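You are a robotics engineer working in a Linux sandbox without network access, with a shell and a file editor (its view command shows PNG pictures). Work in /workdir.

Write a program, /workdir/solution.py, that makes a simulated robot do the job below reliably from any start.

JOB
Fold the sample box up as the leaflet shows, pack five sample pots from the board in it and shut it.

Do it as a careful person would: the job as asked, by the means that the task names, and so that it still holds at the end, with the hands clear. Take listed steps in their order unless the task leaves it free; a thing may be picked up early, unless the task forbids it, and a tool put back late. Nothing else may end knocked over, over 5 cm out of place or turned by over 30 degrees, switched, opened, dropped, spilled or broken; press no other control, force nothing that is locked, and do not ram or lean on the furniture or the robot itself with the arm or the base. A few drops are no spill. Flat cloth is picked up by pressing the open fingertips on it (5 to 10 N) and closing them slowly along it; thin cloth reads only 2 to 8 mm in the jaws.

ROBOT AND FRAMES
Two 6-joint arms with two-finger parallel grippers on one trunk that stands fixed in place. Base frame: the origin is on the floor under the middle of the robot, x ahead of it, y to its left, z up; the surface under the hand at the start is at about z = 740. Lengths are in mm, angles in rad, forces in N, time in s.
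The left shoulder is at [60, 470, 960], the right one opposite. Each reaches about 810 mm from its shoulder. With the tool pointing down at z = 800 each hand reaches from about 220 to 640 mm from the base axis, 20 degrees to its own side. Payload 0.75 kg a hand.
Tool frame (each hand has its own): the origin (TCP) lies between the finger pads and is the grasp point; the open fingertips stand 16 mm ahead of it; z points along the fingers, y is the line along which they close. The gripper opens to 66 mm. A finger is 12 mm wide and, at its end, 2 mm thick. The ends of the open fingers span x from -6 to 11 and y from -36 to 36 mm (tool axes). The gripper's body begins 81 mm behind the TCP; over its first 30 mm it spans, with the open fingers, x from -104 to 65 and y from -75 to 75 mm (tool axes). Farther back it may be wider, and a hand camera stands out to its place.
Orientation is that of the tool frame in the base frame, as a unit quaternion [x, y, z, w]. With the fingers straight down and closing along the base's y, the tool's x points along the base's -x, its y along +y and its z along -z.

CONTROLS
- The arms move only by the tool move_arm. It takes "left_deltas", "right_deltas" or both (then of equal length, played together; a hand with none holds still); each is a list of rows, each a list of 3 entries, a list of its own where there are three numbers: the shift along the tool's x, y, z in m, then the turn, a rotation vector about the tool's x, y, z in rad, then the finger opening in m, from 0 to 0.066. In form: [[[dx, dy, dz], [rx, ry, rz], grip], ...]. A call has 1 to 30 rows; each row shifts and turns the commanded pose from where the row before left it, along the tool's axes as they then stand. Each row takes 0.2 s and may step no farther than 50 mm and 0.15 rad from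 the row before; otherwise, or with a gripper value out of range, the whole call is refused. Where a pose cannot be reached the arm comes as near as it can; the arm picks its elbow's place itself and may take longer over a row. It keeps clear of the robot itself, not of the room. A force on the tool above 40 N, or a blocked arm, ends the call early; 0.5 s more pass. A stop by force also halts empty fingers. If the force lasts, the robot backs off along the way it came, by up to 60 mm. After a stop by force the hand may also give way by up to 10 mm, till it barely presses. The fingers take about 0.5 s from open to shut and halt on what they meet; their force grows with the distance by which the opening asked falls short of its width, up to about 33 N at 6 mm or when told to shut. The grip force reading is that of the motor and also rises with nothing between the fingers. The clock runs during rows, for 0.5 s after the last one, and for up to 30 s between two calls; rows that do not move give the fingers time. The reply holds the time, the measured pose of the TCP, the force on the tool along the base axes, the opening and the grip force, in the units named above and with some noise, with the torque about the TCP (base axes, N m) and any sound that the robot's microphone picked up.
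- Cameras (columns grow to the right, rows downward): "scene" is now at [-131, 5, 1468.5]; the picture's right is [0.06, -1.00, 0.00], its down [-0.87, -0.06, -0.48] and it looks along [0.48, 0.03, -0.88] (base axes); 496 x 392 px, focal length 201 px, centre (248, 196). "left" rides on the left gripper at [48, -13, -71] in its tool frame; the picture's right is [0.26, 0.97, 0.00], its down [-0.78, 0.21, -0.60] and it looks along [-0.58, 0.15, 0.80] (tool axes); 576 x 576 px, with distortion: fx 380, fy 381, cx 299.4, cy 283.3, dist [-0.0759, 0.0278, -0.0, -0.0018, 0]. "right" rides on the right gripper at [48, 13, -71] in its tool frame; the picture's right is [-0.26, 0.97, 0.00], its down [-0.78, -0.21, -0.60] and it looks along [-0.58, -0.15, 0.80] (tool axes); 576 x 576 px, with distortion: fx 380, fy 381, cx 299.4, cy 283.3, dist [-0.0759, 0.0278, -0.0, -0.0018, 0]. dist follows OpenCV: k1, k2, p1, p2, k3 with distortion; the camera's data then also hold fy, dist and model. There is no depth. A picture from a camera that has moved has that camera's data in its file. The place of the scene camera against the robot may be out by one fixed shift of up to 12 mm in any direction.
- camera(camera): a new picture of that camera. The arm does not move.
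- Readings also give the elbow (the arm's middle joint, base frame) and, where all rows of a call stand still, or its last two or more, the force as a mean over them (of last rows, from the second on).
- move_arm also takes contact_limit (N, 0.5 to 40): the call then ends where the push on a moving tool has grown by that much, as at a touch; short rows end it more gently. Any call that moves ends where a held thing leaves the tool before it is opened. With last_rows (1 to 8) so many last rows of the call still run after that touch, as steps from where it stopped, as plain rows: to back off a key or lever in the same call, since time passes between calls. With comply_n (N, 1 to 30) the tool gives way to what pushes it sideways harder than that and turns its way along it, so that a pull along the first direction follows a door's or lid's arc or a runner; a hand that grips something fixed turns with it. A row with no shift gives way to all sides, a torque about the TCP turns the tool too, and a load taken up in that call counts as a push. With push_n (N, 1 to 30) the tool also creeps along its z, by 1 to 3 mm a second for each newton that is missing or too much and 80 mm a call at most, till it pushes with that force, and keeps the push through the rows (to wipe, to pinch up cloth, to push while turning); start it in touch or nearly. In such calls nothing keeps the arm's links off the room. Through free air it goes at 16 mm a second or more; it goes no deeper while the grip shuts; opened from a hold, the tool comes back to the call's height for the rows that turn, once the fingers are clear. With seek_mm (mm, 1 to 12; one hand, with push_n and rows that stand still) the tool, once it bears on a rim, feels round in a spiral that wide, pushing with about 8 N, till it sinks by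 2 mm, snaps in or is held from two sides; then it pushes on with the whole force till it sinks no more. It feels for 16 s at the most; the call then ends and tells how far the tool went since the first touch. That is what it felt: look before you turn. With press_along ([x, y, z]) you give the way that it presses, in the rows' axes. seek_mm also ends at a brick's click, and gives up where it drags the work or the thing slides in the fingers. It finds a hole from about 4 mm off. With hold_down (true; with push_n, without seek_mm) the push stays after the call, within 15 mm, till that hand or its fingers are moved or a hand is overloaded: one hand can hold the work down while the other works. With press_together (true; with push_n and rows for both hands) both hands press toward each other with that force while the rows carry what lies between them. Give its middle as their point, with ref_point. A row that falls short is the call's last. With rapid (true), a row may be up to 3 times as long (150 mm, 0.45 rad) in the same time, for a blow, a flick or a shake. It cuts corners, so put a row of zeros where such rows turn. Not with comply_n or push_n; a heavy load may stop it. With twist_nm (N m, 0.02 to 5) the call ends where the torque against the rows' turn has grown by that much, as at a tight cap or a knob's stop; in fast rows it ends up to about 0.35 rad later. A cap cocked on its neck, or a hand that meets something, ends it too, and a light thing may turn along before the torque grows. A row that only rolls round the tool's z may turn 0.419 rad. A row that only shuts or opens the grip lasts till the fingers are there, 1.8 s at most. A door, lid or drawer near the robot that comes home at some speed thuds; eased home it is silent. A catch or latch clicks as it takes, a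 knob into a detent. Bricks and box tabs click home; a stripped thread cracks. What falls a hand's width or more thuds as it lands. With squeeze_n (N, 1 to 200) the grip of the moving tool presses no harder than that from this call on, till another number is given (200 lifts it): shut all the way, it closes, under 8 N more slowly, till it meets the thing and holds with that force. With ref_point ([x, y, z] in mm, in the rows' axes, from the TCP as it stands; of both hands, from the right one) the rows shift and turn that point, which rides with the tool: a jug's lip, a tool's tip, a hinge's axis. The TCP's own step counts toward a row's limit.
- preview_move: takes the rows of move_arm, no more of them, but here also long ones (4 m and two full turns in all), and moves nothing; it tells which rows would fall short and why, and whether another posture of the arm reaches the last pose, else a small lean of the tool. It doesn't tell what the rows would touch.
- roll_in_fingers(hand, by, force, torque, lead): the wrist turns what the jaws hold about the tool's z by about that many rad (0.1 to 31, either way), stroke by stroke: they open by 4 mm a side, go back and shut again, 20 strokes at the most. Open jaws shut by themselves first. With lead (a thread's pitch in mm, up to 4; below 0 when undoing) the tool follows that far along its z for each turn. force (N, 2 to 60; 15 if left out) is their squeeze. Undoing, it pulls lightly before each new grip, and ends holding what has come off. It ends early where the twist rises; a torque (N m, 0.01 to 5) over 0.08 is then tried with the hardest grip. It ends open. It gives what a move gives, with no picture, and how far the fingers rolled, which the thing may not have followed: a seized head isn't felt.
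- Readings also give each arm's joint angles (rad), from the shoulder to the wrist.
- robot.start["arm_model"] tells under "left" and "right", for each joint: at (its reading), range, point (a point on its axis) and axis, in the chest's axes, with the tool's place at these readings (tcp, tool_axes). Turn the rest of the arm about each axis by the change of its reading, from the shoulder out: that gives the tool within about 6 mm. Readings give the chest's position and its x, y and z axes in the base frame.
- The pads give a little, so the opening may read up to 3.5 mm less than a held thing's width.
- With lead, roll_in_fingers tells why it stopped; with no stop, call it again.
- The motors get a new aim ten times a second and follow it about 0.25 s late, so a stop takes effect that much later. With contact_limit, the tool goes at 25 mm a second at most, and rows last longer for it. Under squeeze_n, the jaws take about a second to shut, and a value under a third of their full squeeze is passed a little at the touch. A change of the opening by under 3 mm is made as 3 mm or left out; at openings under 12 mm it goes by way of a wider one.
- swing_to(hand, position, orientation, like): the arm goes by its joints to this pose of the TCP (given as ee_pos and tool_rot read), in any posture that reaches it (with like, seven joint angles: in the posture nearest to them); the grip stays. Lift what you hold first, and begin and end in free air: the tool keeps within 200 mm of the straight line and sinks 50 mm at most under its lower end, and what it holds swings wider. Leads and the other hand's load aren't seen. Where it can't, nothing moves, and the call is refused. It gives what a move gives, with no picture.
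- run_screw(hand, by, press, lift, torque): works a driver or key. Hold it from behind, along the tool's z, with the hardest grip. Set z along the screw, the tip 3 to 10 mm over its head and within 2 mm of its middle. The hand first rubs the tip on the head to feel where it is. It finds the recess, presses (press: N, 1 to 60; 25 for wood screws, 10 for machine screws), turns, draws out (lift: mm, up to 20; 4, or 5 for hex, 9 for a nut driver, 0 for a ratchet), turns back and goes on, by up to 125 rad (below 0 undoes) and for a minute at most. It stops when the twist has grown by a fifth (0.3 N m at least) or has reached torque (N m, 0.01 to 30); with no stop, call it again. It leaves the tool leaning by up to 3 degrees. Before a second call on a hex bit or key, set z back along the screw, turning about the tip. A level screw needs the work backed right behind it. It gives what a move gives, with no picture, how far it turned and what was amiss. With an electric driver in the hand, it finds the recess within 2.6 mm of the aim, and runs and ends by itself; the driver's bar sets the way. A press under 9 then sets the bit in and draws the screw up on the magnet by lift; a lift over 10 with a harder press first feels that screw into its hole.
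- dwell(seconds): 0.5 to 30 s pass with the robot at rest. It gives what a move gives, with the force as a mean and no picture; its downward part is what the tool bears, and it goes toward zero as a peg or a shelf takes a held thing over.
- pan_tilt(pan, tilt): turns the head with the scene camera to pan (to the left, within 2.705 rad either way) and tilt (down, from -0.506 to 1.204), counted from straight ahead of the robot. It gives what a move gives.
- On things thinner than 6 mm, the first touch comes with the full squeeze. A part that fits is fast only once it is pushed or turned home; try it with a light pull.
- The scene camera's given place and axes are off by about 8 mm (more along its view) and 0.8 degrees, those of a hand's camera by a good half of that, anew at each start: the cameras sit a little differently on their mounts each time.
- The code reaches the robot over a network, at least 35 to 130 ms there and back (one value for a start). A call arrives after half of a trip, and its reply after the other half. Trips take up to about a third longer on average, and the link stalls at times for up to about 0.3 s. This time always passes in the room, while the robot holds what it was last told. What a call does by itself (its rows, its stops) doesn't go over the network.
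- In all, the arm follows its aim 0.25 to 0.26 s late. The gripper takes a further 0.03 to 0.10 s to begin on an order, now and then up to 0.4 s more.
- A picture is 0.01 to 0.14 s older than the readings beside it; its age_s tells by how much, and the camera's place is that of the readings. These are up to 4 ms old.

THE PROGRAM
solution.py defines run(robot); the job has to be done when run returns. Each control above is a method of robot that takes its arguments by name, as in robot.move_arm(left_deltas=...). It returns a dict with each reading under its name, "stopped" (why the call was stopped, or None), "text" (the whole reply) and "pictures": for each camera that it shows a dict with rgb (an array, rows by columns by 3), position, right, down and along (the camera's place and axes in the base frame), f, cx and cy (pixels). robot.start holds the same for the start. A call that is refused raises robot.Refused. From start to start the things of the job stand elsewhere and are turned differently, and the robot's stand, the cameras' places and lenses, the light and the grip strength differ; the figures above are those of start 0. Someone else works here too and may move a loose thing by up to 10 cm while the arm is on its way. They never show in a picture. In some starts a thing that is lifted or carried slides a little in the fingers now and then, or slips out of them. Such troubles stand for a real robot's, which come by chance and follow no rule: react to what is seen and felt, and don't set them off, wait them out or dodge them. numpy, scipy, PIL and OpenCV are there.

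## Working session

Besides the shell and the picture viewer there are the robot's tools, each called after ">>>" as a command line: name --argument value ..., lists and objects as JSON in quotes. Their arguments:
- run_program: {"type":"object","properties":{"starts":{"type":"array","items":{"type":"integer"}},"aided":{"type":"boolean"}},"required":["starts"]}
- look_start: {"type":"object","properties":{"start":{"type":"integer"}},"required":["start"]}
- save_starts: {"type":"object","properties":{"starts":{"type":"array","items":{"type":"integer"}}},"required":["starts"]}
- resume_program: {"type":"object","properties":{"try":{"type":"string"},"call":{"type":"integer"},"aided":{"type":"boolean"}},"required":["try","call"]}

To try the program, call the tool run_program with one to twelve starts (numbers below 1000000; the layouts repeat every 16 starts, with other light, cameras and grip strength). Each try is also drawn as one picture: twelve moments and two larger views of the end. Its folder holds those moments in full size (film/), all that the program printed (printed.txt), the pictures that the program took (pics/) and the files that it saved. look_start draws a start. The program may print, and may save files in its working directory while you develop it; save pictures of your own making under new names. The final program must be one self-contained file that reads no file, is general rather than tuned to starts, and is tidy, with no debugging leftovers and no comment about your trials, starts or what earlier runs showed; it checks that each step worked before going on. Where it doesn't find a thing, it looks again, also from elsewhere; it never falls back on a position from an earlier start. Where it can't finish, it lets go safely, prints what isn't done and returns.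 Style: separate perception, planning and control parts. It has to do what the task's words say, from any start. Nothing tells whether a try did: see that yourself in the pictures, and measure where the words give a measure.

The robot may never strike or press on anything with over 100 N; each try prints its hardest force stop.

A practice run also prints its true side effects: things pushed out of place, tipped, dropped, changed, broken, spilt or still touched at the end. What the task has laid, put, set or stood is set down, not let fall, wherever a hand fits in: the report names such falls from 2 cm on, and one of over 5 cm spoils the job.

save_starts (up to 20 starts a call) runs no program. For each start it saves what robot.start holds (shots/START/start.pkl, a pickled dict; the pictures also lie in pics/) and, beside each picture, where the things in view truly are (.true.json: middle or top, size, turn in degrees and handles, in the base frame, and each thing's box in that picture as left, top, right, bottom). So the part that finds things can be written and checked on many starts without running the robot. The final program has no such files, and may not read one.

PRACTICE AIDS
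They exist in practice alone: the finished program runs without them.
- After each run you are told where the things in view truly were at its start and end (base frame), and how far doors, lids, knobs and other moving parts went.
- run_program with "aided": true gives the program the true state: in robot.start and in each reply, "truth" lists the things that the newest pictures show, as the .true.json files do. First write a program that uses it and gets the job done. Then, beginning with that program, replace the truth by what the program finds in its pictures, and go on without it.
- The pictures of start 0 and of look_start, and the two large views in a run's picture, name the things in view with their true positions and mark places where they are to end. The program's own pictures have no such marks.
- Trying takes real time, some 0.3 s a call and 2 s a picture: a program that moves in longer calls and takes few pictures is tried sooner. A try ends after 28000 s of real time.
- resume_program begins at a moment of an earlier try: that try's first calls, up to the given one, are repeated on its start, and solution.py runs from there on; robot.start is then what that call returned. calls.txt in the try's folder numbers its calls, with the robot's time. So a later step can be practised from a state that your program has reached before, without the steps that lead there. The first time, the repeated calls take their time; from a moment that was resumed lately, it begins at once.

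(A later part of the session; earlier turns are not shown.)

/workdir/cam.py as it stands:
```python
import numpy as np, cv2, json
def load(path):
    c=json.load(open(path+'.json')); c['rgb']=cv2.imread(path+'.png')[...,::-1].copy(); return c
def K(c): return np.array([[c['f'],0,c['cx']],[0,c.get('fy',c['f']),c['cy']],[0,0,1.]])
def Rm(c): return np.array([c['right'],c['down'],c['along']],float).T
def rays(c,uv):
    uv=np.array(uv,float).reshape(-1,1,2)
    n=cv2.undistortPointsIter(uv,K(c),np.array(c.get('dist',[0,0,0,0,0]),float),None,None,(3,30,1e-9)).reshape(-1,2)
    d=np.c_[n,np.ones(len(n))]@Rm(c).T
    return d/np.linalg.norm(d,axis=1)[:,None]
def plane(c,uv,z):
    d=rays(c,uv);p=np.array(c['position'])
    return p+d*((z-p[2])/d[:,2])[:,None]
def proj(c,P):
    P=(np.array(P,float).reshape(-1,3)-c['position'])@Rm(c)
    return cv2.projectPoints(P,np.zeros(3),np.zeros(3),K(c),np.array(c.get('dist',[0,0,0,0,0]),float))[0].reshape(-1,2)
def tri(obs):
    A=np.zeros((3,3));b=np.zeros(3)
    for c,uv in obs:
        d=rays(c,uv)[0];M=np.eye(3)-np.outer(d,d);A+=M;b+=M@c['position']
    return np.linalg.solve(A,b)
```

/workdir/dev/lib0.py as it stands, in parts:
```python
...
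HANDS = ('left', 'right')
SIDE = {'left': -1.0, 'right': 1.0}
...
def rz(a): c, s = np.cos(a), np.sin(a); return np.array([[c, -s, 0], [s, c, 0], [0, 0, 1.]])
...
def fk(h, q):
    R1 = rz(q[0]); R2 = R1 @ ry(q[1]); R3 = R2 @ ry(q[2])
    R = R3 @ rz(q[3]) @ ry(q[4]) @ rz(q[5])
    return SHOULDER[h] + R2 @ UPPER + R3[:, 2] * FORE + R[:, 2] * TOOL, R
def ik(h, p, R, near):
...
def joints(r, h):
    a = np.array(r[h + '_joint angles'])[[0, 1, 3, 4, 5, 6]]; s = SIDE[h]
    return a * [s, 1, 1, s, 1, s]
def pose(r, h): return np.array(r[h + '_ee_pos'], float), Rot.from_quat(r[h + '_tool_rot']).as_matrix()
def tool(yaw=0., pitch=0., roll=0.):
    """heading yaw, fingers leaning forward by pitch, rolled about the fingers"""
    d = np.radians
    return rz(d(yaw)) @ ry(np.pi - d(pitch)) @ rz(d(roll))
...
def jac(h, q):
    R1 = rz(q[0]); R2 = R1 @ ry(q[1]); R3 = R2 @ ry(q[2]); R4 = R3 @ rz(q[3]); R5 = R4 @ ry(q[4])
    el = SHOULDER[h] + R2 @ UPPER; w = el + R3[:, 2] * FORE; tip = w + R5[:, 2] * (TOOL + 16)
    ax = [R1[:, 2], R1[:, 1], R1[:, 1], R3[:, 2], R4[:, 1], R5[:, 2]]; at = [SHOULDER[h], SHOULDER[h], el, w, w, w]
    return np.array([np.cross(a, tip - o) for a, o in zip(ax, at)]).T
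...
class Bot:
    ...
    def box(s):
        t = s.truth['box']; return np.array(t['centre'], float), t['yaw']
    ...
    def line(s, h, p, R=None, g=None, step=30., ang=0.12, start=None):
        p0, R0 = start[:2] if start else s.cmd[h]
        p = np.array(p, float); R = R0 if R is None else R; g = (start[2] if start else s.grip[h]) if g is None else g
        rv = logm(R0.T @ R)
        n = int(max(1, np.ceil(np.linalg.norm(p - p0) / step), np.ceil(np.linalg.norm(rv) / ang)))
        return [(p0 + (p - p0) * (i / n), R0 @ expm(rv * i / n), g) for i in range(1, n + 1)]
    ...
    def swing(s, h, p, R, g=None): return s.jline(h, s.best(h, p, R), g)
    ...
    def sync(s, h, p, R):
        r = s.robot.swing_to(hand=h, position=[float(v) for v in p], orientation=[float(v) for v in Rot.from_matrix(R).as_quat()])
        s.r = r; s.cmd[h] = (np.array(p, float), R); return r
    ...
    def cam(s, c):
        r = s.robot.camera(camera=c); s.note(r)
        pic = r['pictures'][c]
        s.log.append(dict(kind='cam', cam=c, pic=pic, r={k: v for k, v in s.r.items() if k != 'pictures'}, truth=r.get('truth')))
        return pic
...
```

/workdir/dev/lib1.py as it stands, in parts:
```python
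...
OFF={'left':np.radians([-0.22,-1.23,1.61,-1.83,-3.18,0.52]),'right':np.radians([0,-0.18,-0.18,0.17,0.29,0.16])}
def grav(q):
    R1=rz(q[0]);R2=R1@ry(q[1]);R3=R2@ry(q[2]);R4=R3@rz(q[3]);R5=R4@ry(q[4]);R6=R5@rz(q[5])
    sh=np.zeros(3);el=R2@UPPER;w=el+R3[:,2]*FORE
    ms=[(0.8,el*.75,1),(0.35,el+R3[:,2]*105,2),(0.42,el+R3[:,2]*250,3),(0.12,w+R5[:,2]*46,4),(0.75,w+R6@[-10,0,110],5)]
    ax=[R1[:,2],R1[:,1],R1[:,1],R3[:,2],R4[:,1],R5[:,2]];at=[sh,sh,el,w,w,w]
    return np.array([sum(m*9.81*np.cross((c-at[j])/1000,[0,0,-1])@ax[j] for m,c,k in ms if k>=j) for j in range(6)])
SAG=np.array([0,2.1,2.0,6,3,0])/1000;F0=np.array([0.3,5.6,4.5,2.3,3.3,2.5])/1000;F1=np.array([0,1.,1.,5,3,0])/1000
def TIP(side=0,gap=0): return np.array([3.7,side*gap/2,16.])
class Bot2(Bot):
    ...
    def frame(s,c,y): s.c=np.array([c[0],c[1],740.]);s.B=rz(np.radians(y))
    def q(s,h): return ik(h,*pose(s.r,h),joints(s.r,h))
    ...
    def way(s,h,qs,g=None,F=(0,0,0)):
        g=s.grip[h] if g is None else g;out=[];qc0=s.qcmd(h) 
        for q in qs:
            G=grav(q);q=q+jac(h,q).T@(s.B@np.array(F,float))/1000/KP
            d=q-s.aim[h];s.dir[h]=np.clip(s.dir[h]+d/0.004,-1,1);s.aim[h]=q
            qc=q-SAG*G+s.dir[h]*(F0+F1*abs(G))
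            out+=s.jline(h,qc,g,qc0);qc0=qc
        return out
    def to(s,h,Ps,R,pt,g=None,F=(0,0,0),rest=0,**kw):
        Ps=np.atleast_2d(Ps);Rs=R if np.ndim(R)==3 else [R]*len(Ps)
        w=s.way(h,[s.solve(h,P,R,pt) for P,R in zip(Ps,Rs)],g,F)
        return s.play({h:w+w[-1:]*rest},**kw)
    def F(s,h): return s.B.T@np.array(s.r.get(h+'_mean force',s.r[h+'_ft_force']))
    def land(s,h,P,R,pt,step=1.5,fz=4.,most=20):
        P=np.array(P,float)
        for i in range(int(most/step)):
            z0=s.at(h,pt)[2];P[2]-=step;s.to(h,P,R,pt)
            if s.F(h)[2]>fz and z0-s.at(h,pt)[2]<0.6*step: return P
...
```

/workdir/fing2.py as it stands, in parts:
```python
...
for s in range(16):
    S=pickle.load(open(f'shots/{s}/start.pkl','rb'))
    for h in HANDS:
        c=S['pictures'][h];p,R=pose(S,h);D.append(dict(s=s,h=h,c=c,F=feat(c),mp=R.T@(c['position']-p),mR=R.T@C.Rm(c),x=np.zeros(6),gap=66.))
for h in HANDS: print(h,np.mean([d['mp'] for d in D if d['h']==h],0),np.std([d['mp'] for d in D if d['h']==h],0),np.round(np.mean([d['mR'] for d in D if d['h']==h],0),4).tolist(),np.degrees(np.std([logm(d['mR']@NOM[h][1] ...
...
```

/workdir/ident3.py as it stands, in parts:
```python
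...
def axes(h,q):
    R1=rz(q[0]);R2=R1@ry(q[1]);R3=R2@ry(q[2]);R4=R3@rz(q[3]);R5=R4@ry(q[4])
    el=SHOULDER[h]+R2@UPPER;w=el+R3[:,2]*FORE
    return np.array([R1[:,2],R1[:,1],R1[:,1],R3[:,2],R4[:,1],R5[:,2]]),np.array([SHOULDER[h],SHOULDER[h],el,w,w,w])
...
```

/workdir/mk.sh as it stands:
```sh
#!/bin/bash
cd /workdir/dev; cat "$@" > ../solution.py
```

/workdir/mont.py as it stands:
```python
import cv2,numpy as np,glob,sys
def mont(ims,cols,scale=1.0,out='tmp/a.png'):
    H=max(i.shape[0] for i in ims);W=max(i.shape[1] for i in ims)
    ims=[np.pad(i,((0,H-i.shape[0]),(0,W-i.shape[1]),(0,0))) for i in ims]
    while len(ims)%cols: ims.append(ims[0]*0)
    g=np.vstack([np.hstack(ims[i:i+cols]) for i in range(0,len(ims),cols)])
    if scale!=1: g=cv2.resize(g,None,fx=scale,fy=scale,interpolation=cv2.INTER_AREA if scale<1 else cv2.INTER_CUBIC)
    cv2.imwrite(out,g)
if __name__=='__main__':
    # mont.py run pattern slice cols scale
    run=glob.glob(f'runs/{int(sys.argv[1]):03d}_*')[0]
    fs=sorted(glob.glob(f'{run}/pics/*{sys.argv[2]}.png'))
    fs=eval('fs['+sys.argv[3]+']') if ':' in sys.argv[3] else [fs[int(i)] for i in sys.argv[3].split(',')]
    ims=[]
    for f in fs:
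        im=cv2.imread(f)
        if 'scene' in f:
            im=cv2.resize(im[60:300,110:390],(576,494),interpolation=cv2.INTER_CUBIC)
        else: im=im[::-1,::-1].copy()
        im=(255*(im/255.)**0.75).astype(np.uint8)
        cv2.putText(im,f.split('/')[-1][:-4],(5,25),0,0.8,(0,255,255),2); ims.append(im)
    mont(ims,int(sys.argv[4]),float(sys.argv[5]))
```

```bash
cd /workdir; cat > tmp/lf.py <<'E'
import sys;sys.path.insert(0,'.');sys.path.insert(0,'dev')
from lay import *
import cam as C,pickle
from mont import mont
ims=[]
for s in range(16):
    S=pickle.load(open(f'shots/{s}/start.pkl','rb'));c=S['pictures']['scene']
    X,Y=np.meshgrid(np.arange(950,100,-3.),np.arange(800,-400,-3.),indexing='ij')
    uv=C.proj(c,np.c_[X.ravel(),Y.ravel(),np.full(X.size,740.)]).reshape(*X.shape,2).astype(np.float32)
    im=cv2.remap(c['rgb'][...,::-1].copy(),uv[...,0],uv[...,1],cv2.INTER_CUBIC)
    for x in range(200,950,100): cv2.line(im,(0,(950-x)//3),(6,(950-x)//3),(0,255,255));cv2.putText(im,str(x//100),(8,(950-x)//3+4),0,.35,(0,255,255))
    for x in range(200,950,100):
        for y in range(-300,800,100): cv2.circle(im,((800-y)//3,(950-x)//3),1,(0,0,255) if y else (255,0,0),-1)
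    cv2.putText(im,str(s),(360,20),0,.7,(0,255,255),2);ims.append(im)
mont(ims,4)
E
python3 tmp/lf.py
```

```text
(no output)
```

View /workdir/tmp/a.png

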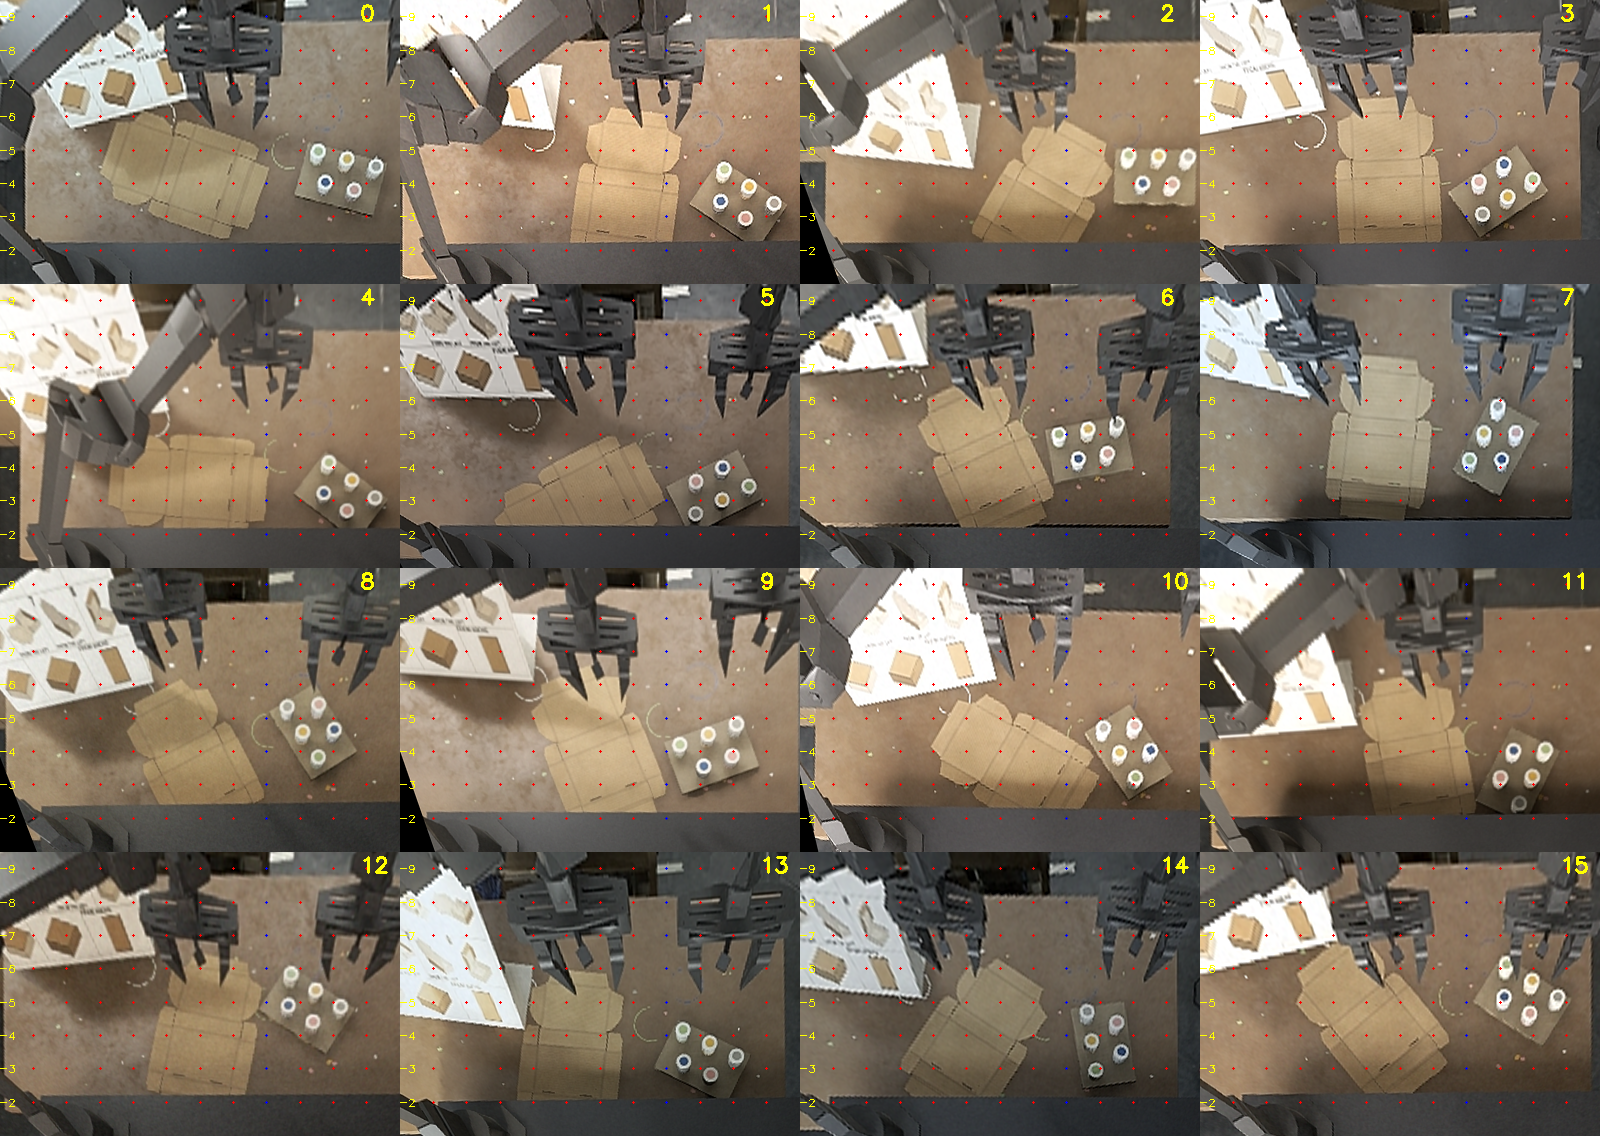

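```bash
cd /workdir; tail -5 runs/014_start11/calls.txt; head -3 runs/014_start11/calls.txt; cat >> dev/lib1.py <<'E'
import copy,glob,os
ZB={'left':3.0,'right':0.7}
def dense(Ps,step):
    Ps=np.array(Ps,float);out=[Ps[0]]
    for a,c in zip(Ps,Ps[1:]):
        n=int(max(1,np.ceil(np.linalg.norm(c-a)/step)));out+=[a+(c-a)*i/n for i in range(1,n+1)]
    return np.array(out)
class Bot3(Bot2):
    def __init__(s,robot,prev=None):
        Bot2.__init__(s,robot);s.states={}
        if prev:
            S=pickle.load(open(glob.glob(f'/workdir/runs/{prev:03d}_*/state.pkl')[0],'rb'));s.states=S
            t=min(S,key=lambda t:abs(t-robot.start['time']));print('resume',t,robot.start['time'])
            s.cmd,s.aim,s.dir,s.grip,s.c,s.B,T=copy.deepcopy(S[t]);T.update(s.truth);s.truth=T
    def play(s,paths,**kw):
        r=Bot2.play(s,paths,**kw)
        if r['stopped']: s.aim={h:s.q(h) for h in HANDS}
        if 'short' in r['text']: print('SHORT',[l for l in r['text'].split('\n') if 'short' in l][0][:200])
        s.states[r['time']]=copy.deepcopy((s.cmd,s.aim,s.dir,s.grip,s.c,s.B,s.truth));return r
    def save(s): Bot2.save(s);pickle.dump(s.states,open('state.pkl','wb'))
    def at(s,h,pt): return Bot2.at(s,h,pt)-[0,0,ZB[h]]
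    def solve(s,h,P,R,pt): return Bot2.solve(s,h,np.array(P,float)+[0,0,ZB[h]],R,pt)
    def here(s,h,pt):
        p,R=fk(h,s.q(h)+OFF[h]);return s.at(h,pt),s.B.T@R
    def up(s,h,z=110,g=None):
        P,R=s.here(h,TIP());s.to(h,dense([P,[P[0],P[1],z]],15),R,TIP(),g)
    def track(s,h,W,F=(0,0,0),**kw):
        """W: rows of (P,R,side,gap)"""
        out=[]
        for P,R,side,g in W:
            c0=s.cmd[h];w=s.way(h,[s.solve(h,P,R,TIP(side,g))],g,F);out+=w;s.cmd[h]=w[-1][:2]
            if len(out)==len(w): first=c0
        s.cmd[h]=first;return s.play({h:out},**kw)
    def hold(s,h,XY,R,f=20,z=3):
        pt=TIP();s.to(h,[(*XY,100)],R,pt,0);s.to(h,[(*XY,z+d) for d in (70,40,20,9)],R,pt)
        s.land(h,(*XY,z+9),R,pt,2,5);s.to(h,s.at(h,pt),R,pt,F=(0,0,-f),rest=2);s.rep('hold',h,pt)
    def unhold(s,h):
        P,R=s.here(h,TIP());s.to(h,[P]*2,R,TIP());s.up(h)
    def reframe(s): s.frame(*s.box())
    def angles(s):
        ab=lambda k:''.join(w[0] for w in k.split()).upper()
        return ' '.join(f"{ab(k)}:{t['now']:.0f}" for k,t in sorted(s.truth.items()) if 'now' in t and abs(t['now'])>0.5)
    def rep(s,tag,h,pt):
        t=s.truth['box'];print(tag,h[0],s.at(h,pt),'F',s.F(h),'g',s.r[h+'_finger_gap'],s.angles(),s.B.T@(np.array(t['centre'])-s.c),t['yaw'],t.get('tilt') or '','t',s.r['time'])
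def edge_lift(b,h,E,yaw,roll,path,N=13):
    """E: point on the edge (box frame), yaw: push direction"""
    R=tool(yaw,10,roll);side=1 if roll<0 else -1;pt=TIP(side,66);d=rz(np.radians(yaw))[:,0];P0=np.array([*E,0.])-d*7
    b.to(h,[P0+[0,0,100]],R,pt,66);b.to(h,[P0+[0,0,z] for z in (70,40,20,10,5)],R,pt)
    b.land(h,P0+[0,0,5],R,pt,1,5);b.rep('land',h,pt)
    b.play({h:[(*b.cmd[h],g) for g in (58,50,42,34,26,26)]});pt=TIP(side,26);b.rep('close',h,pt)
    P=b.at(h,pt);b.to(h,P,R,pt,F=N*d)
    for k,(D,f) in enumerate(path):
        b.to(h,P+D,R,pt,F=N*f)
        if k%3==2: b.rep('  lift',h,pt)
    P=b.at(h,pt);b.to(h,[P,P-d*8,P-d*20],R,pt);b.rep('off',h,pt)
def side_up(b,h,sx):
    yaw=0 if sx<0 else 180;roll=90*sx;side=-sx
    path=[(np.array([-sx*49.3*(1-np.cos(t)),0,49.3*np.sin(t)]),np.array([-sx*np.cos(t*.8),0,-np.sin(t*.8)])) for t in np.radians(np.arange(3,46,3.5))]
    edge_lift(b,h,(sx*150.8,0),yaw,roll,path)
    R=tool(yaw,35,roll);pt=TIP(side,66)
    b.to(h,(sx*172,0,35),R,pt,66);b.to(h,[(sx*162,0,z) for z in (20,10,6)]+[(sx*152,0,6),(sx*143,0,8)],R,pt)
    arc=lambda a,r=40,t=-3:(sx*(101.5+r*np.cos(np.radians(a))-t*np.sin(np.radians(a))),0,1.5+r*np.sin(np.radians(a))+t*np.cos(np.radians(a)))
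    b.to(h,[arc(a) for a in np.arange(15,133,6.5)],R,pt);b.rep('over',h,pt)
    b.to(h,[arc(a) for a in np.arange(125,60,-10)]+[(sx*135,0,60),(sx*135,0,100)],R,pt);b.rep('done',h,pt)
E
cat > dev/e8.py <<'E'
def run(robot):
    b=Bot3(robot)
    try:
        pr=TIP();Rl=b.B.T@tool(-45,0)
        b.play({'left':b.way('left',[b.solve('left',(0,40,100),Rl,pr)],0),'right':b.swing('right',np.array([330,-250,950.]),tool(40,10),0)})
        for h in HANDS: b.sync(h,*b.cmd[h])
        b.hold('left',(0,40),Rl,6)
        p,R=b.cmd['left']
        b.play({'left':b.line('left',p+[75,0,0],step=5)},push_n=10);b.rep('drag','left',pr)
        b.sync('left',pose(b.r,'left')[0]+[0,0,60],R);b.aim['left']=b.q('left');b.reframe();b.up('left')
        b.hold('right',(50,0),b.B.T@tool(60,30))
        side_up(b,'left',-1)
        b.unhold('right');b.to('right',[(160,0,110)],tool(180,10,90),pr);b.reframe()
        b.hold('left',(-30,0),b.B.T@tool(-45,15))
        side_up(b,'right',1)
        b.cam('scene')
    finally: b.save()
E
./mk.sh lib0.py lib1.py e8.py
```

```text
44 60.2 s move_arm
45 61.8 s move_arm
46 82.4 s dwell
47 82.4 s camera
48 82.5 s camera
1 3.8 s move_arm
2 4.6 s swing_to
3 5.4 s swing_to
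```

>>> run_program --starts '[11]' --aided true

```text
start 11: the program ran to its end; ended at 116 s after 103 calls; force stops 0; side effects: sample box is still touched; picture: runs/016_start11/film.png
truly, at the start (base frame, mm): sample box middle [327.0, 128.0, 741.0], turned -80.0 degrees; sample pot middle [309.0, -106.0, 761.0], turned 85.0 degrees; sample box inside top [329.0, 129.0, 743.0], turned -80.0 degrees; sample pot middle [311.0, -197.0, 761.0], turned 68.0 degrees; sample pot middle [235.0, -159.0, 761.0], turned 102.0 degrees; sample pot middle [387.0, -235.0, 761.0], turned 34.0 degrees; sample pot middle [385.0, -144.0, 761.0], turned 51.0 degrees; sample box right side middle [349.0, 4.0, 741.0], turned to 0.0 degrees (shut 90.0, open 0.0); sample box right back ear middle [446.0, 22.0, 741.0], turned to 0.0 degrees (shut 90.0, open 0.0); sample box right front ear middle [251.0, -13.0, 741.0], turned to -0.0 degrees (shut 90.0, open 0.0); sample box back wall middle [424.0, 146.0, 741.0], turned to -0.0 degrees (shut 90.0, open 0.0); sample box front wall middle [230.0, 111.0, 741.0], turned to -0.0 degrees (shut 90.0, open 0.0); sample box right lid wing middle [540.0, 49.0, 741.0], turned to 0.0 degrees (shut 90.0, open 0.0); board middle [329.0, -161.0, 744.0], turned 64.0 degrees; sample box lid middle [516.0, 162.0, 741.0], turned to 0.0 degrees (shut 90.0, open 0.0); sample box left side middle [305.0, 253.0, 741.0], turned to 0.0 degrees (shut 90.0, open 0.0)
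truly, at the end (base frame, mm): sample box middle [399.0, 111.0, 741.0], turned -82.0 degrees; sample pot middle [309.0, -106.0, 761.0], turned 85.0 degrees; sample box inside top [401.0, 112.0, 743.0], turned -82.0 degrees; sample pot middle [311.0, -197.0, 761.0], turned 68.0 degrees; sample pot middle [235.0, -159.0, 761.0], turned 102.0 degrees; sample pot middle [387.0, -235.0, 761.0], turned 34.0 degrees; sample pot middle [385.0, -144.0, 761.0], turned 51.0 degrees; sample box left side middle [383.0, 236.0, 742.0], turned to 0.0 degrees (shut 90.0, open 0.0); sample box back wall middle [497.0, 124.0, 742.0], turned to 0.0 degrees (shut 90.0, open 0.0); sample box front wall middle [302.0, 98.0, 742.0], turned to 0.0 degrees (shut 90.0, open 0.0); sample box wall top middle [274.0, 94.0, 742.0], turned to -0.0 degrees (shut 90.0, open 0.0); sample box right side middle [416.0, -14.0, 745.0], turned to 7.6 degrees (shut 90.0, open 0.0); sample box left back ear middle [480.0, 249.0, 742.0], turned to 0.0 degrees (shut 90.0, open 0.0); sample box left front ear middle [284.0, 223.0, 742.0], turned to 0.0 degrees (shut 90.0, open 0.0); sample box inner wall middle [247.0, 91.0, 742.0], turned to -0.0 degrees (shut 90.0, open 0.0); sample box right back ear middle [514.0, 0.0, 745.0], turned to 0.0 degrees (shut 90.0, open 0.0)
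truly, parts that move: sample box right side turns from 90 (shut) to 0 (open) degrees: 0 at the start, 0 to 24.6 on the way, 7.6 at the end; sample box right back ear turns from 90 (shut) to 0 (open) degrees: 0 at the start, 0 to 0 on the way, 0 at the end; sample box right front ear turns from 90 (shut) to 0 (open) degrees: -0 at the start, -0 to 0.1 on the way, 0.1 at the end; sample box back wall turns from 90 (shut) to 0 (open) degrees: -0 at the start, -0 to -0 on the way, 0 at the end; sample box front wall turns from 90 (shut) to 0 (open) degrees: -0 at the start, -0 to -0 on the way, 0 at the end; sample box right lid wing turns from 90 (shut) to 0 (open) degrees: 0 at the start, 0 to 0 on the way, 0 at the end; sample box lid turns from 90 (shut) to 0 (open) degrees: 0 at the start, 0 to 0 on the way, -0 at the end; sample box left side turns from 90 (shut) to 0 (open) degrees: 0 at the start, 0 to 0 on the way, 0 at the end
hold l [-1.1 40.2  3.1] F [-1.9 -1.2 13.7] g 0.0  [0. 0. 1.] -80.0  t 10.8
drag l [ 18.4 101.4   3.5] F [-3.4 -6.1  9.8] g 0.0  [14.5 59.4  1. ] -82.0  t 14.4
SHORT right hand out of reach, approached as far as the arm can: row 11 (row 11: the arm would meet the other arm; short by 6.0 mm and 0.017 rad)
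hold r [44.   8.7 68. ] F [ 6.7 -5.9 20.1] g 0.0  [0. 0. 2.] -82.0  t 23.5
STOP stopped in row 5 (left hand): the arm was blocked; the commanded pose is now the measured one
land l [-155.7    2.7    0.3] F [-2.1 -1.4  9.9] g 65.9  [0. 0. 2.] -82.0  t 35.5
close l [-136.4    1.8    1.7] F [-0.8 -0.4  4. ] g 26.5  [12.3  1.3  2. ] -81.0  t 37.7
  lift l [-104.4   -3.5   22. ] F [ 0.9  1.6 -2.9] g 26.5  [22.3  8.   2. ] -83.0  t 41.0
  lift l [-104.8   -6.8   28.1] F [ 0.5  0.9 -2.9] g 26.5  [22.3  8.   2. ] -83.0  t 43.3
  lift l [-103.2   -7.1   34.4] F [-0.3 -0.1 -2.7] g 26.5  [22.3  8.   2. ] -83.0  t 45.6
  lift l [-100.7   -6.9   39.6] F [ 0.6  0.5 -3. ] g 26.5  [22.3  8.   2. ] -83.0  t 47.9
off l [-117.1   -5.1   45.1] F [ 3.4  3.3 -2.2] g 26.5  [22.3  8.   2. ] -83.0  t 49.9
over l [-74.6   4.7  37.7] F [-3.1 -2.6  1.2] g 65.9  [22.3  8.   2. ] -83.0  t 58.2
done l [-133.7    1.3  102.9] F [-0.2  0.8 -3.2] g 65.9  [22.3  8.   2. ] -83.0  t 60.8
hold l [-28.6   3.    4.3] F [ 2.8  2.1 15.7] g 0.0  [0. 0. 1.] -83.0  t 76.9
land r [153.6   1.6   1.2] F [ 3.6 -3.3  5.9] g 65.6  [0. 0. 1.] -83.0  t 91.7
close r [146.3   8.2   1.3] F [ 5.8 -3.5  6.7] g 27.3  [-3.8  1.5  1. ] -82.0  t 93.7
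  lift r [137.5   7.1  18.9] F [10.9  3.  -3.5] g 28.6 RS:21 [-7.9  1.   1. ] -82.0  t 96.9
  lift r [ 94.9 -27.7  32.1] F [-1.9  0.2 -2.7] g 26.5 RS:8 [-7.9  1.   1. ] -82.0  t 99.2
  lift r [ 93.  -26.9  39.1] F [ 1.4 -0.4 -1.7] g 26.5 RS:8 [-7.9  1.   1. ] -82.0  t 101.5
  lift r [ 93.5 -24.8  41.9] F [ 4.8 -5.   1.3] g 26.5 RS:8 [-7.9  1.   1. ] -82.0  t 103.8
off r [108.2 -22.5  51.6] F [-5.6  5.7 -1. ] g 26.5 RS:8 [-7.9  1.   1. ] -82.0  t 105.7
over r [74.7  1.7 46.4] F [ 4.  -5.6  1. ] g 65.9 RS:8 [-7.9  1.   1. ] -82.0  t 113.5
done r [131.8   0.9 109.6] F [-2.   3.  -2.6] g 65.9 RS:8 [-7.9  1.   1. ] -82.0  t 116.2
```

```bash
cd /workdir; cat > dev/e9.py <<'E'
def run(robot):
    b=Bot3(robot);b.frame([0,0],0);pt=TIP()
    rng=np.random.default_rng(1)
    try:
        b.play({'left':b.swing('left',np.array([380,200,900.]),tool(0,0),40),'right':b.swing('right',np.array([380,-100,1000.]),tool(90,50),66)})
        b.cam('right')
        b.play({'left':b.swing('left',np.array([380,200,900.]),tool(-90,0),40)});b.cam('right')
        b.play({h:b.swing(h,np.array([300,-300*SIDE[h],1000.]),tool(0,0),0) for h in HANDS})
        for h in HANDS: b.sync(h,*b.cmd[h]);b.aim[h]=b.q(h)
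        spots={'left':[((330,380),tool(-20,0)),((560,-20),tool(-45,30)),((380,-50),tool(-90,10,-90))],'right':[((330,-380),tool(20,0)),((560,-60),tool(40,25)),((400,-30),tool(90,10,90))]}
        for h in HANDS:
          for XY,R in spots[h]:
            b.hold(h,XY,R,10,0);P=b.at(h,pt)
            for i in range(12):
                fz=rng.uniform(14,24);F=(*rng.uniform(-6,6,2),-fz)
                b.to(h,P,R,pt,F=F,rest=2);b.log[-1]['tag']=(h,F,b.dir[h].copy())
            b.unhold(h)
          b.to(h,(300,-300*SIDE[h],260),tool(0,0),pt)
    finally: b.save()
E
./mk.sh lib0.py lib1.py e9.py
```

```text
(no output)
```

>>> run_program --starts '[11]' --aided true

```text
start 11: the program crashed; ended at 43 s after 31 calls; force stops 0; side effects: none; picture: runs/017_start11/film.png
truly, at the start (base frame, mm): sample box middle [327.0, 128.0, 741.0], turned -80.0 degrees; sample pot middle [309.0, -106.0, 761.0], turned 85.0 degrees; sample box inside top [329.0, 129.0, 743.0], turned -80.0 degrees; sample pot middle [311.0, -197.0, 761.0], turned 68.0 degrees; sample pot middle [235.0, -159.0, 761.0], turned 102.0 degrees; sample pot middle [387.0, -235.0, 761.0], turned 34.0 degrees; sample pot middle [385.0, -144.0, 761.0], turned 51.0 degrees; sample box right side middle [349.0, 4.0, 741.0], turned to 0.0 degrees (shut 90.0, open 0.0); sample box right back ear middle [446.0, 22.0, 741.0], turned to 0.0 degrees (shut 90.0, open 0.0); sample box right front ear middle [251.0, -13.0, 741.0], turned to -0.0 degrees (shut 90.0, open 0.0); sample box back wall middle [424.0, 146.0, 741.0], turned to -0.0 degrees (shut 90.0, open 0.0); sample box front wall middle [230.0, 111.0, 741.0], turned to -0.0 degrees (shut 90.0, open 0.0); sample box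 right lid wing middle [540.0, 49.0, 741.0], turned to 0.0 degrees (shut 90.0, open 0.0); board middle [329.0, -161.0, 744.0], turned 64.0 degrees; sample box lid middle [516.0, 162.0, 741.0], turned to 0.0 degrees (shut 90.0, open 0.0); sample box left side middle [305.0, 253.0, 741.0], turned to 0.0 degrees (shut 90.0, open 0.0)
truly, at the end (base frame, mm): sample box middle [327.0, 128.0, 741.0], turned -80.0 degrees; sample pot middle [309.0, -106.0, 761.0], turned 85.0 degrees; sample box inside top [329.0, 129.0, 743.0], turned -80.0 degrees; sample pot middle [311.0, -197.0, 761.0], turned 68.0 degrees; sample pot middle [235.0, -159.0, 761.0], turned 102.0 degrees; sample pot middle [387.0, -235.0, 761.0], turned 34.0 degrees; sample pot middle [385.0, -144.0, 761.0], turned 51.0 degrees; sample box right lid wing middle [540.0, 49.0, 741.0], turned to 0.0 degrees (shut 90.0, open 0.0); sample box right back ear middle [446.0, 22.0, 741.0], turned to 0.0 degrees (shut 90.0, open 0.0); sample box lid middle [516.0, 162.0, 741.0], turned to 0.0 degrees (shut 90.0, open 0.0); sample box lid flap middle [604.0, 178.0, 741.0], turned to 0.0 degrees (shut 90.0, open 0.0); sample box right side middle [349.0, 4.0, 741.0], turned to 0.0 degrees (shut 90.0, open 0.0); sample box back wall middle [424.0, 146.0, 741.0], turned to -0.0 degrees (shut 90.0, open 0.0); board middle [329.0, -161.0, 744.0], turned 64.0 degrees; sample box left lid wing middle [499.0, 277.0, 741.0], turned to 0.0 degrees (shut 90.0, open 0.0); sample box right front ear middle [251.0, -13.0, 741.0], turned to -0.0 degrees (shut 90.0, open 0.0)
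truly, parts that move: sample box right side turns from 90 (shut) to 0 (open) degrees: 0 at the start, 0 to 0 on the way, 0 at the end; sample box right back ear turns from 90 (shut) to 0 (open) degrees: 0 at the start, 0 to 0 on the way, 0 at the end; sample box right front ear turns from 90 (shut) to 0 (open) degrees: -0 at the start, -0 to -0 on the way, -0 at the end; sample box back wall turns from 90 (shut) to 0 (open) degrees: -0 at the start, -0 to -0 on the way, -0 at the end; sample box front wall turns from 90 (shut) to 0 (open) degrees: -0 at the start, -0 to -0 on the way, -0 at the end; sample box right lid wing turns from 90 (shut) to 0 (open) degrees: 0 at the start, 0 to 0 on the way, 0 at the end; sample box lid turns from 90 (shut) to 0 (open) degrees: 0 at the start, 0 to 0 on the way, 0 at the end; sample box left side turns from 90 (shut) to 0 (open) degrees: 0 at the start, 0 to 0 on the way, 0 at the end
hold l [327.3 380.9  -0.4] F [ 4.3 -1.   9.2] g 0.0  [327. 128.   1.] -80.0  t 21.3
Traceback (most recent call last):
  File "solution.py", line 248, in run
    b.hold(h,XY,R,10,0);P=b.at(h,pt)
    ~~~~~~^^^^^^^^^^^^^
  File "solution.py", line 206, in hold
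    pt=TIP();s.to(h,[(*XY,100)],R,pt,0);s.to(h,[(*XY,z+d) for d in (70,40,20,9)],R,pt)
                                        ~~~~^^^^^^^^^^^^^^^^^^^^^^^^^^^^^^^^^^^^^^^^^^
  File "solution.py", line 162, in to
    w=s.way(h,[s.solve(h,P,R,pt) for P,R in zip(Ps,Rs)],g,F)
               ~~~~~~~^^^^^^^^^^
  File "solution.py", line 193, in solve
    def solve(s,h,P,R,pt): return Bot2.solve(s,h,np.array(P,float)+[0,0,ZB[h]],R,pt)
                                  ~~~~~~~~~~^^^^^^^^^^^^^^^^^^^^^^^^^^^^^^^^^^^^^^^^
  File "solution.py", line 151, in solve
    R=s.B@R;return s.best(h,s.c+s.B@np.array(P,float)-R@pt,R)-OFF[h]
                   ~~~~~~^^^^^^^^^^^^^^^^^^^^^^^^^^^^^^^^^^^^
  File "solution.py", line 93, in best
    assert (q > LIM[:, 0]).all() and (q < LIM[:, 1]).all(), q
           ^^^^^^^^^^^^^^^^^^^^^^^^^^^^^^^^^^^^^^^^^^^^^^^
AssertionError: [-0.8  1.2  0.6 -0.   0.8  0. ]
```

```bash
cd /workdir; cat > ident4.py <<'E'
import sys;sys.path.insert(0,'dev')
exec(open('ident3.py').read().split('for run in')[0])
import cam as C
L=pickle.load(open('runs/017_start11/log.pkl','rb'))
for h in HANDS:
    A=[]
    for e in L:
        if e.get('tag',[0])[0]!=h or e['r']['stopped']: continue
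        r=e['r'];p,R=pose(r,h);qm=ik(h,p,R,joints(r,h));qc=ik(h,*e['paths'][h][-1][:2],qm)
        ax,at=axes(h,qm);F=np.array(r.get(h+'_mean force',r[h+'_ft_force']));T=np.array(r[h+'_torque'])
        tau=np.cross(ax,(p-at)/1000)@F+ax@T;G=grav(qm)
        A.append((tau,(qm-qc)*1000-SAG*G*1000,e['tag'][2],jac(h,qm).T@F/1000))
        if len(A)%4==0: print(np.array(e['tag'][1]),F,T,p)
    A=np.array(A)
    for j in range(6):
      for k in (0,3):
        X=np.c_[A[:,k,j],A[:,2,j]];x=np.linalg.lstsq(X,A[:,1,j],rcond=1e-4)[0]
        print('  ',h,j,'kp %.0f'%(1000/x[0]),x,'rms',np.std(X@x-A[:,1,j]).round(2),'tau rms',np.sqrt((A[:,k,j]**2).mean()).round(2),end='')
      print()
from mont import mont
ims=[]
BOX=[((-30,30),(-75,75),(-135,-81)),((-104,0),(-30,30),(-150,-81)),((30,65),(-30,30),(-100,-60)),((-38,38),(-38,38),(-200,-135))]
for e in L:
    if e['kind']=='cam':
        c=e['pic'];im=(255*(c['rgb'][...,::-1]/255.)**.6).astype(np.uint8).copy();c['position']=np.array(c['position'])+pose(e['r'],'right')[1]@[0,-4.8,-2]
        p,R=fk('left',joints(e['r'],'left')+OFF['left'])
        for bx in BOX:
            V=np.array([[x,y,z] for x in bx[0] for y in bx[1] for z in bx[2]]);uv=C.proj(c,V@R.T+p).astype(int)
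            for i in range(8):
                for k in (1,2,4):
                    if not i&k: cv2.line(im,tuple(uv[i]),tuple(uv[i|k]),(0,255,0),1)
        ims.append(im[::-1,::-1])
mont(ims,2,1.3)
E
python3 ident4.py
```

```text
[  3.04   0.46 -14.28] [-4.66  0.21  7.8 ] [-0.05  0.02  0.1 ] [330.1 384.2 756.3]
[ -0.18   5.77 -16.8 ] [-1.79 -7.16 15.58] [-0.2  -0.11  0.04] [330.1 384.2 756.6]
[  1.36   5.01 -21.77] [-3.98 -5.77 25.35] [-0.11  0.15  0.09] [330.3 384.3 756.5]
   left 0 kp 82 [12.2  -0.42] rms 2.85 tau rms 1.13   left 0 kp 81 [12.41  0.53] rms 2.72 tau rms 1.17
   left 1 kp 305 [ 3.28 -5.8 ] rms 3.77 tau rms 6.8   left 1 kp 303 [ 3.3  -5.82] rms 3.84 tau rms 6.76
   left 2 kp 238 [4.2  1.27] rms 2.88 tau rms 4.33   left 2 kp 236 [4.23 1.48] rms 3.12 tau rms 4.31
   left 3 kp 68 [14.75 -2.68] rms 3.65 tau rms 0.48   left 3 kp 68 [14.66 -3.65] rms 3.48 tau rms 0.43
   left 4 kp 133 [ 7.5  -0.75] rms 3.77 tau rms 1.18   left 4 kp 140 [ 7.14 -1.07] rms 3.82 tau rms 1.22
   left 5 kp 19 [53.55 -1.18] rms 4.99 tau rms 0.06   left 5 kp 9307209625572838735872 [ 0.   -1.45] rms 5.98 tau rms 0.0Traceback (most recent call last):
  File "/workdir/ident4.py", line 17, in <module>
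    X=np.c_[A[:,k,j],A[:,2,j]];x=np.linalg.lstsq(X,A[:,1,j],rcond=1e-4)[0]
            ~^^^^^^^
IndexError: too many indices for array: array is 1-dimensional, but 3 were indexed
```

View /workdir/tmp/a.png

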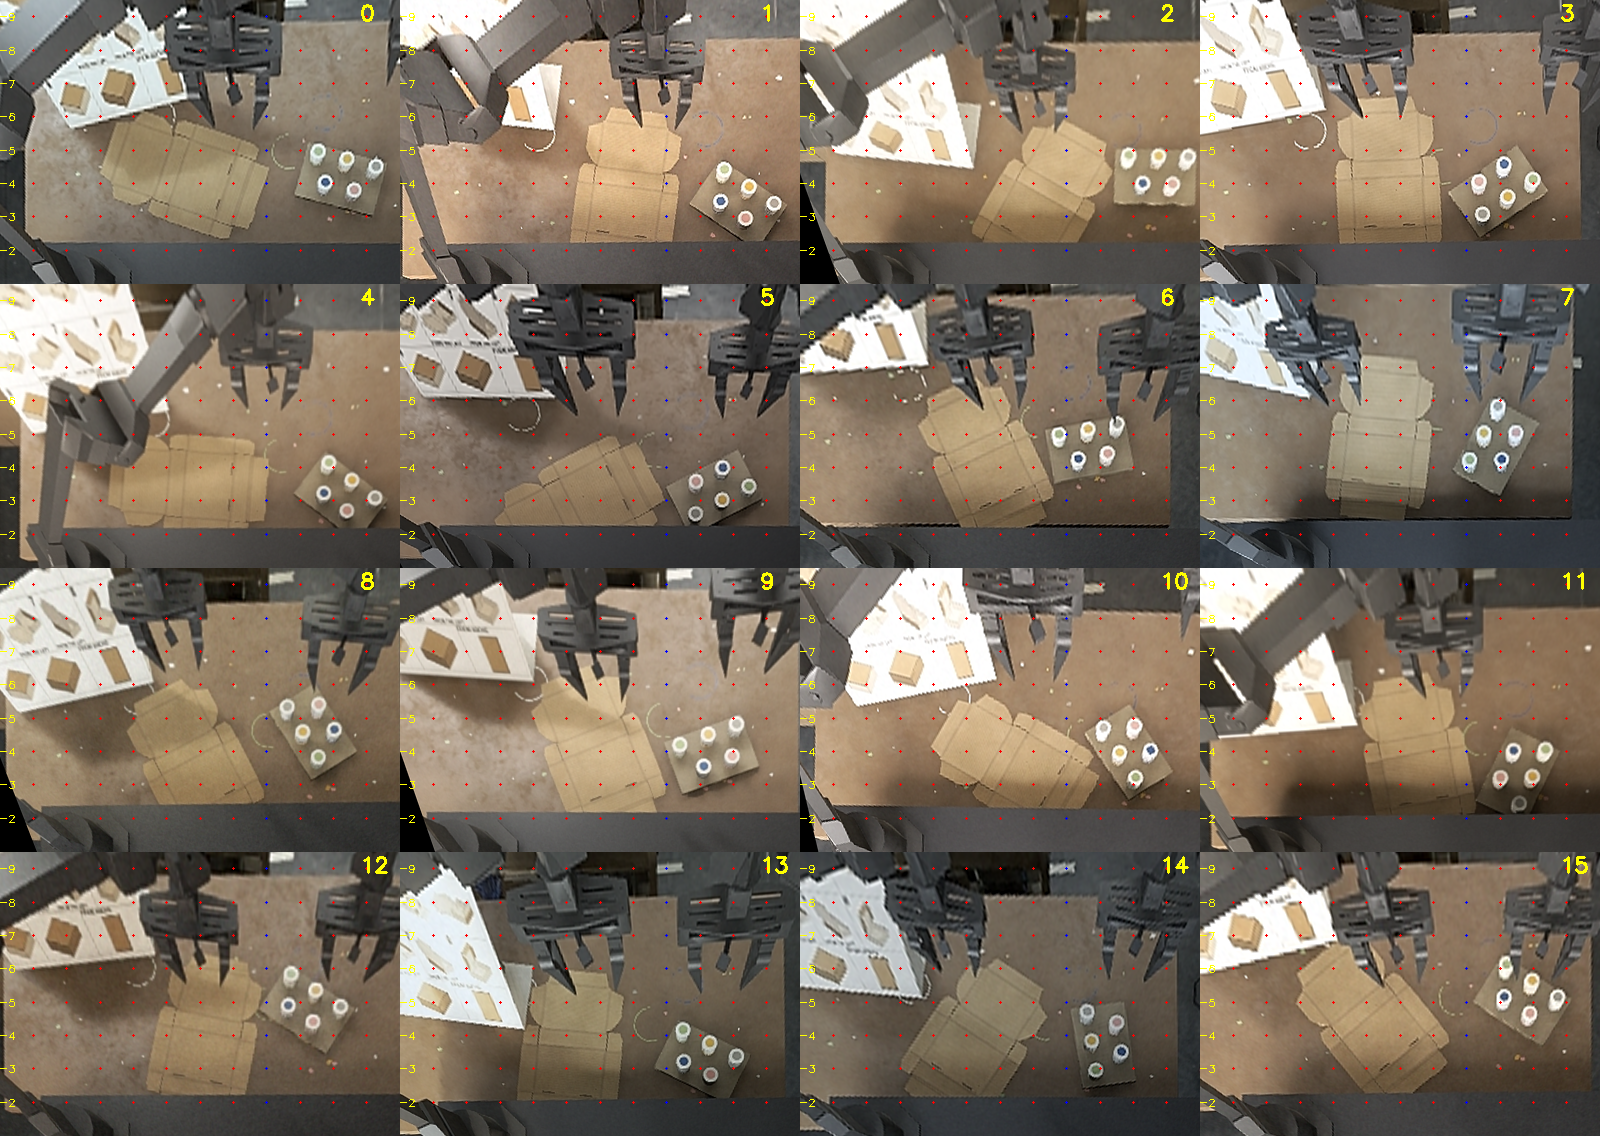

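```bash
cd /workdir; sed -i 's/((560,-20),tool(-45,30)),((380,-50),tool(-90,10,-90))/((520,-10),tool(-45,30)),((470,30),tool(-60,10,-90))/; s/((330,380),tool(-20,0))/((380,330),tool(-80,10,-90))/; s/((560,-60),tool(40,25)),((400,-30),tool(90,10,90))/((530,-40),tool(40,25)),((450,-50),tool(90,10,90))/' dev/e9.py; sed -i 's/((470,30),tool(-60,10,-90))/((440,-30),tool(-60,15,-90))/' dev/e9.py; ./mk.sh lib0.py lib1.py e9.py; sed -i 's/017_start11/018_start11/' ident4.py
```

```text
(no output)
```

>>> run_program --starts '[11]' --aided true

```text
start 11: the program ran to its end; ended at 178 s after 136 calls; force stops 0; side effects: none; picture: runs/018_start11/film.png
truly, at the start (base frame, mm): sample box middle [327.0, 128.0, 741.0], turned -80.0 degrees; sample pot middle [309.0, -106.0, 761.0], turned 85.0 degrees; sample box inside top [329.0, 129.0, 743.0], turned -80.0 degrees; sample pot middle [311.0, -197.0, 761.0], turned 68.0 degrees; sample pot middle [235.0, -159.0, 761.0], turned 102.0 degrees; sample pot middle [387.0, -235.0, 761.0], turned 34.0 degrees; sample pot middle [385.0, -144.0, 761.0], turned 51.0 degrees; sample box right side middle [349.0, 4.0, 741.0], turned to 0.0 degrees (shut 90.0, open 0.0); sample box right back ear middle [446.0, 22.0, 741.0], turned to 0.0 degrees (shut 90.0, open 0.0); sample box right front ear middle [251.0, -13.0, 741.0], turned to -0.0 degrees (shut 90.0, open 0.0); sample box back wall middle [424.0, 146.0, 741.0], turned to -0.0 degrees (shut 90.0, open 0.0); sample box front wall middle [230.0, 111.0, 741.0], turned to -0.0 degrees (shut 90.0, open 0.0); sample box right lid wing middle [540.0, 49.0, 741.0], turned to 0.0 degrees (shut 90.0, open 0.0); board middle [329.0, -161.0,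 744.0], turned 64.0 degrees; sample box lid middle [516.0, 162.0, 741.0], turned to 0.0 degrees (shut 90.0, open 0.0); sample box left side middle [305.0, 253.0, 741.0], turned to 0.0 degrees (shut 90.0, open 0.0)
truly, at the end (base frame, mm): sample box middle [327.0, 128.0, 741.0], turned -80.0 degrees; sample pot middle [309.0, -106.0, 761.0], turned 85.0 degrees; sample box inside top [329.0, 129.0, 743.0], turned -80.0 degrees; sample pot middle [311.0, -197.0, 761.0], turned 68.0 degrees; sample pot middle [235.0, -159.0, 761.0], turned 102.0 degrees; sample pot middle [387.0, -235.0, 761.0], turned 34.0 degrees; sample pot middle [385.0, -144.0, 761.0], turned 51.0 degrees; sample box left side middle [305.0, 253.0, 741.0], turned to 0.0 degrees (shut 90.0, open 0.0); sample box left back ear middle [401.0, 270.0, 741.0], turned to 0.0 degrees (shut 90.0, open 0.0); sample box left front ear middle [206.0, 235.0, 741.0], turned to -0.0 degrees (shut 90.0, open 0.0); board middle [329.0, -161.0, 744.0], turned 64.0 degrees; sample box back wall middle [424.0, 146.0, 741.0], turned to -0.0 degrees (shut 90.0, open 0.0); sample box left lid wing middle [499.0, 277.0, 741.0], turned to 0.0 degrees (shut 90.0, open 0.0); sample box front wall middle [230.0, 111.0, 741.0], turned to -0.0 degrees (shut 90.0, open 0.0); sample box lid middle [516.0, 162.0, 741.0], turned to 0.0 degrees (shut 90.0, open 0.0); box leaflet middle [562.0, 531.0, 873.0], turned -85.0 degrees
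truly, parts that move: sample box right side turns from 90 (shut) to 0 (open) degrees: 0 at the start, 0 to 0 on the way, 0 at the end; sample box right back ear turns from 90 (shut) to 0 (open) degrees: 0 at the start, 0 to 0 on the way, 0 at the end; sample box right front ear turns from 90 (shut) to 0 (open) degrees: -0 at the start, -0 to -0 on the way, -0 at the end; sample box back wall turns from 90 (shut) to 0 (open) degrees: -0 at the start, -0 to -0 on the way, -0 at the end; sample box front wall turns from 90 (shut) to 0 (open) degrees: -0 at the start, -0 to -0 on the way, -0 at the end; sample box right lid wing turns from 90 (shut) to 0 (open) degrees: 0 at the start, 0 to 0 on the way, 0 at the end; sample box lid turns from 90 (shut) to 0 (open) degrees: 0 at the start, 0 to 0 on the way, 0 at the end; sample box left side turns from 90 (shut) to 0 (open) degrees: 0 at the start, 0 to 0 on the way, 0 at the end
hold l [378.  331.    0.1] F [ 2.6 -0.6 16.3] g 0.0  [327. 128.   1.] -80.0  t 20.2
hold l [522.3 -12.3   3.5] F [-3.8  4.5 12.4] g 0.0  [327. 128.   1.] -80.0  t 47.6
hold l [437.7 -28.1   0.8] F [ 1.4 -1.3 16.8] g 0.0  [327. 128.   1.] -80.0  t 74.2
hold r [ 329.2 -380.9    0.8] F [ 1.2  0.5 20.1] g 0.0  [327. 128.   1.] -80.0  t 104.8
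hold r [528.4 -41.5   3.7] F [-2.3 -2.1 17.6] g 0.0  [327. 128.   1.] -80.0  t 130.6
hold r [450.1 -50.4   1.2] F [ 0.3  0.2 17.8] g 0.0  [327. 128.   1.] -80.0  t 157.4
```

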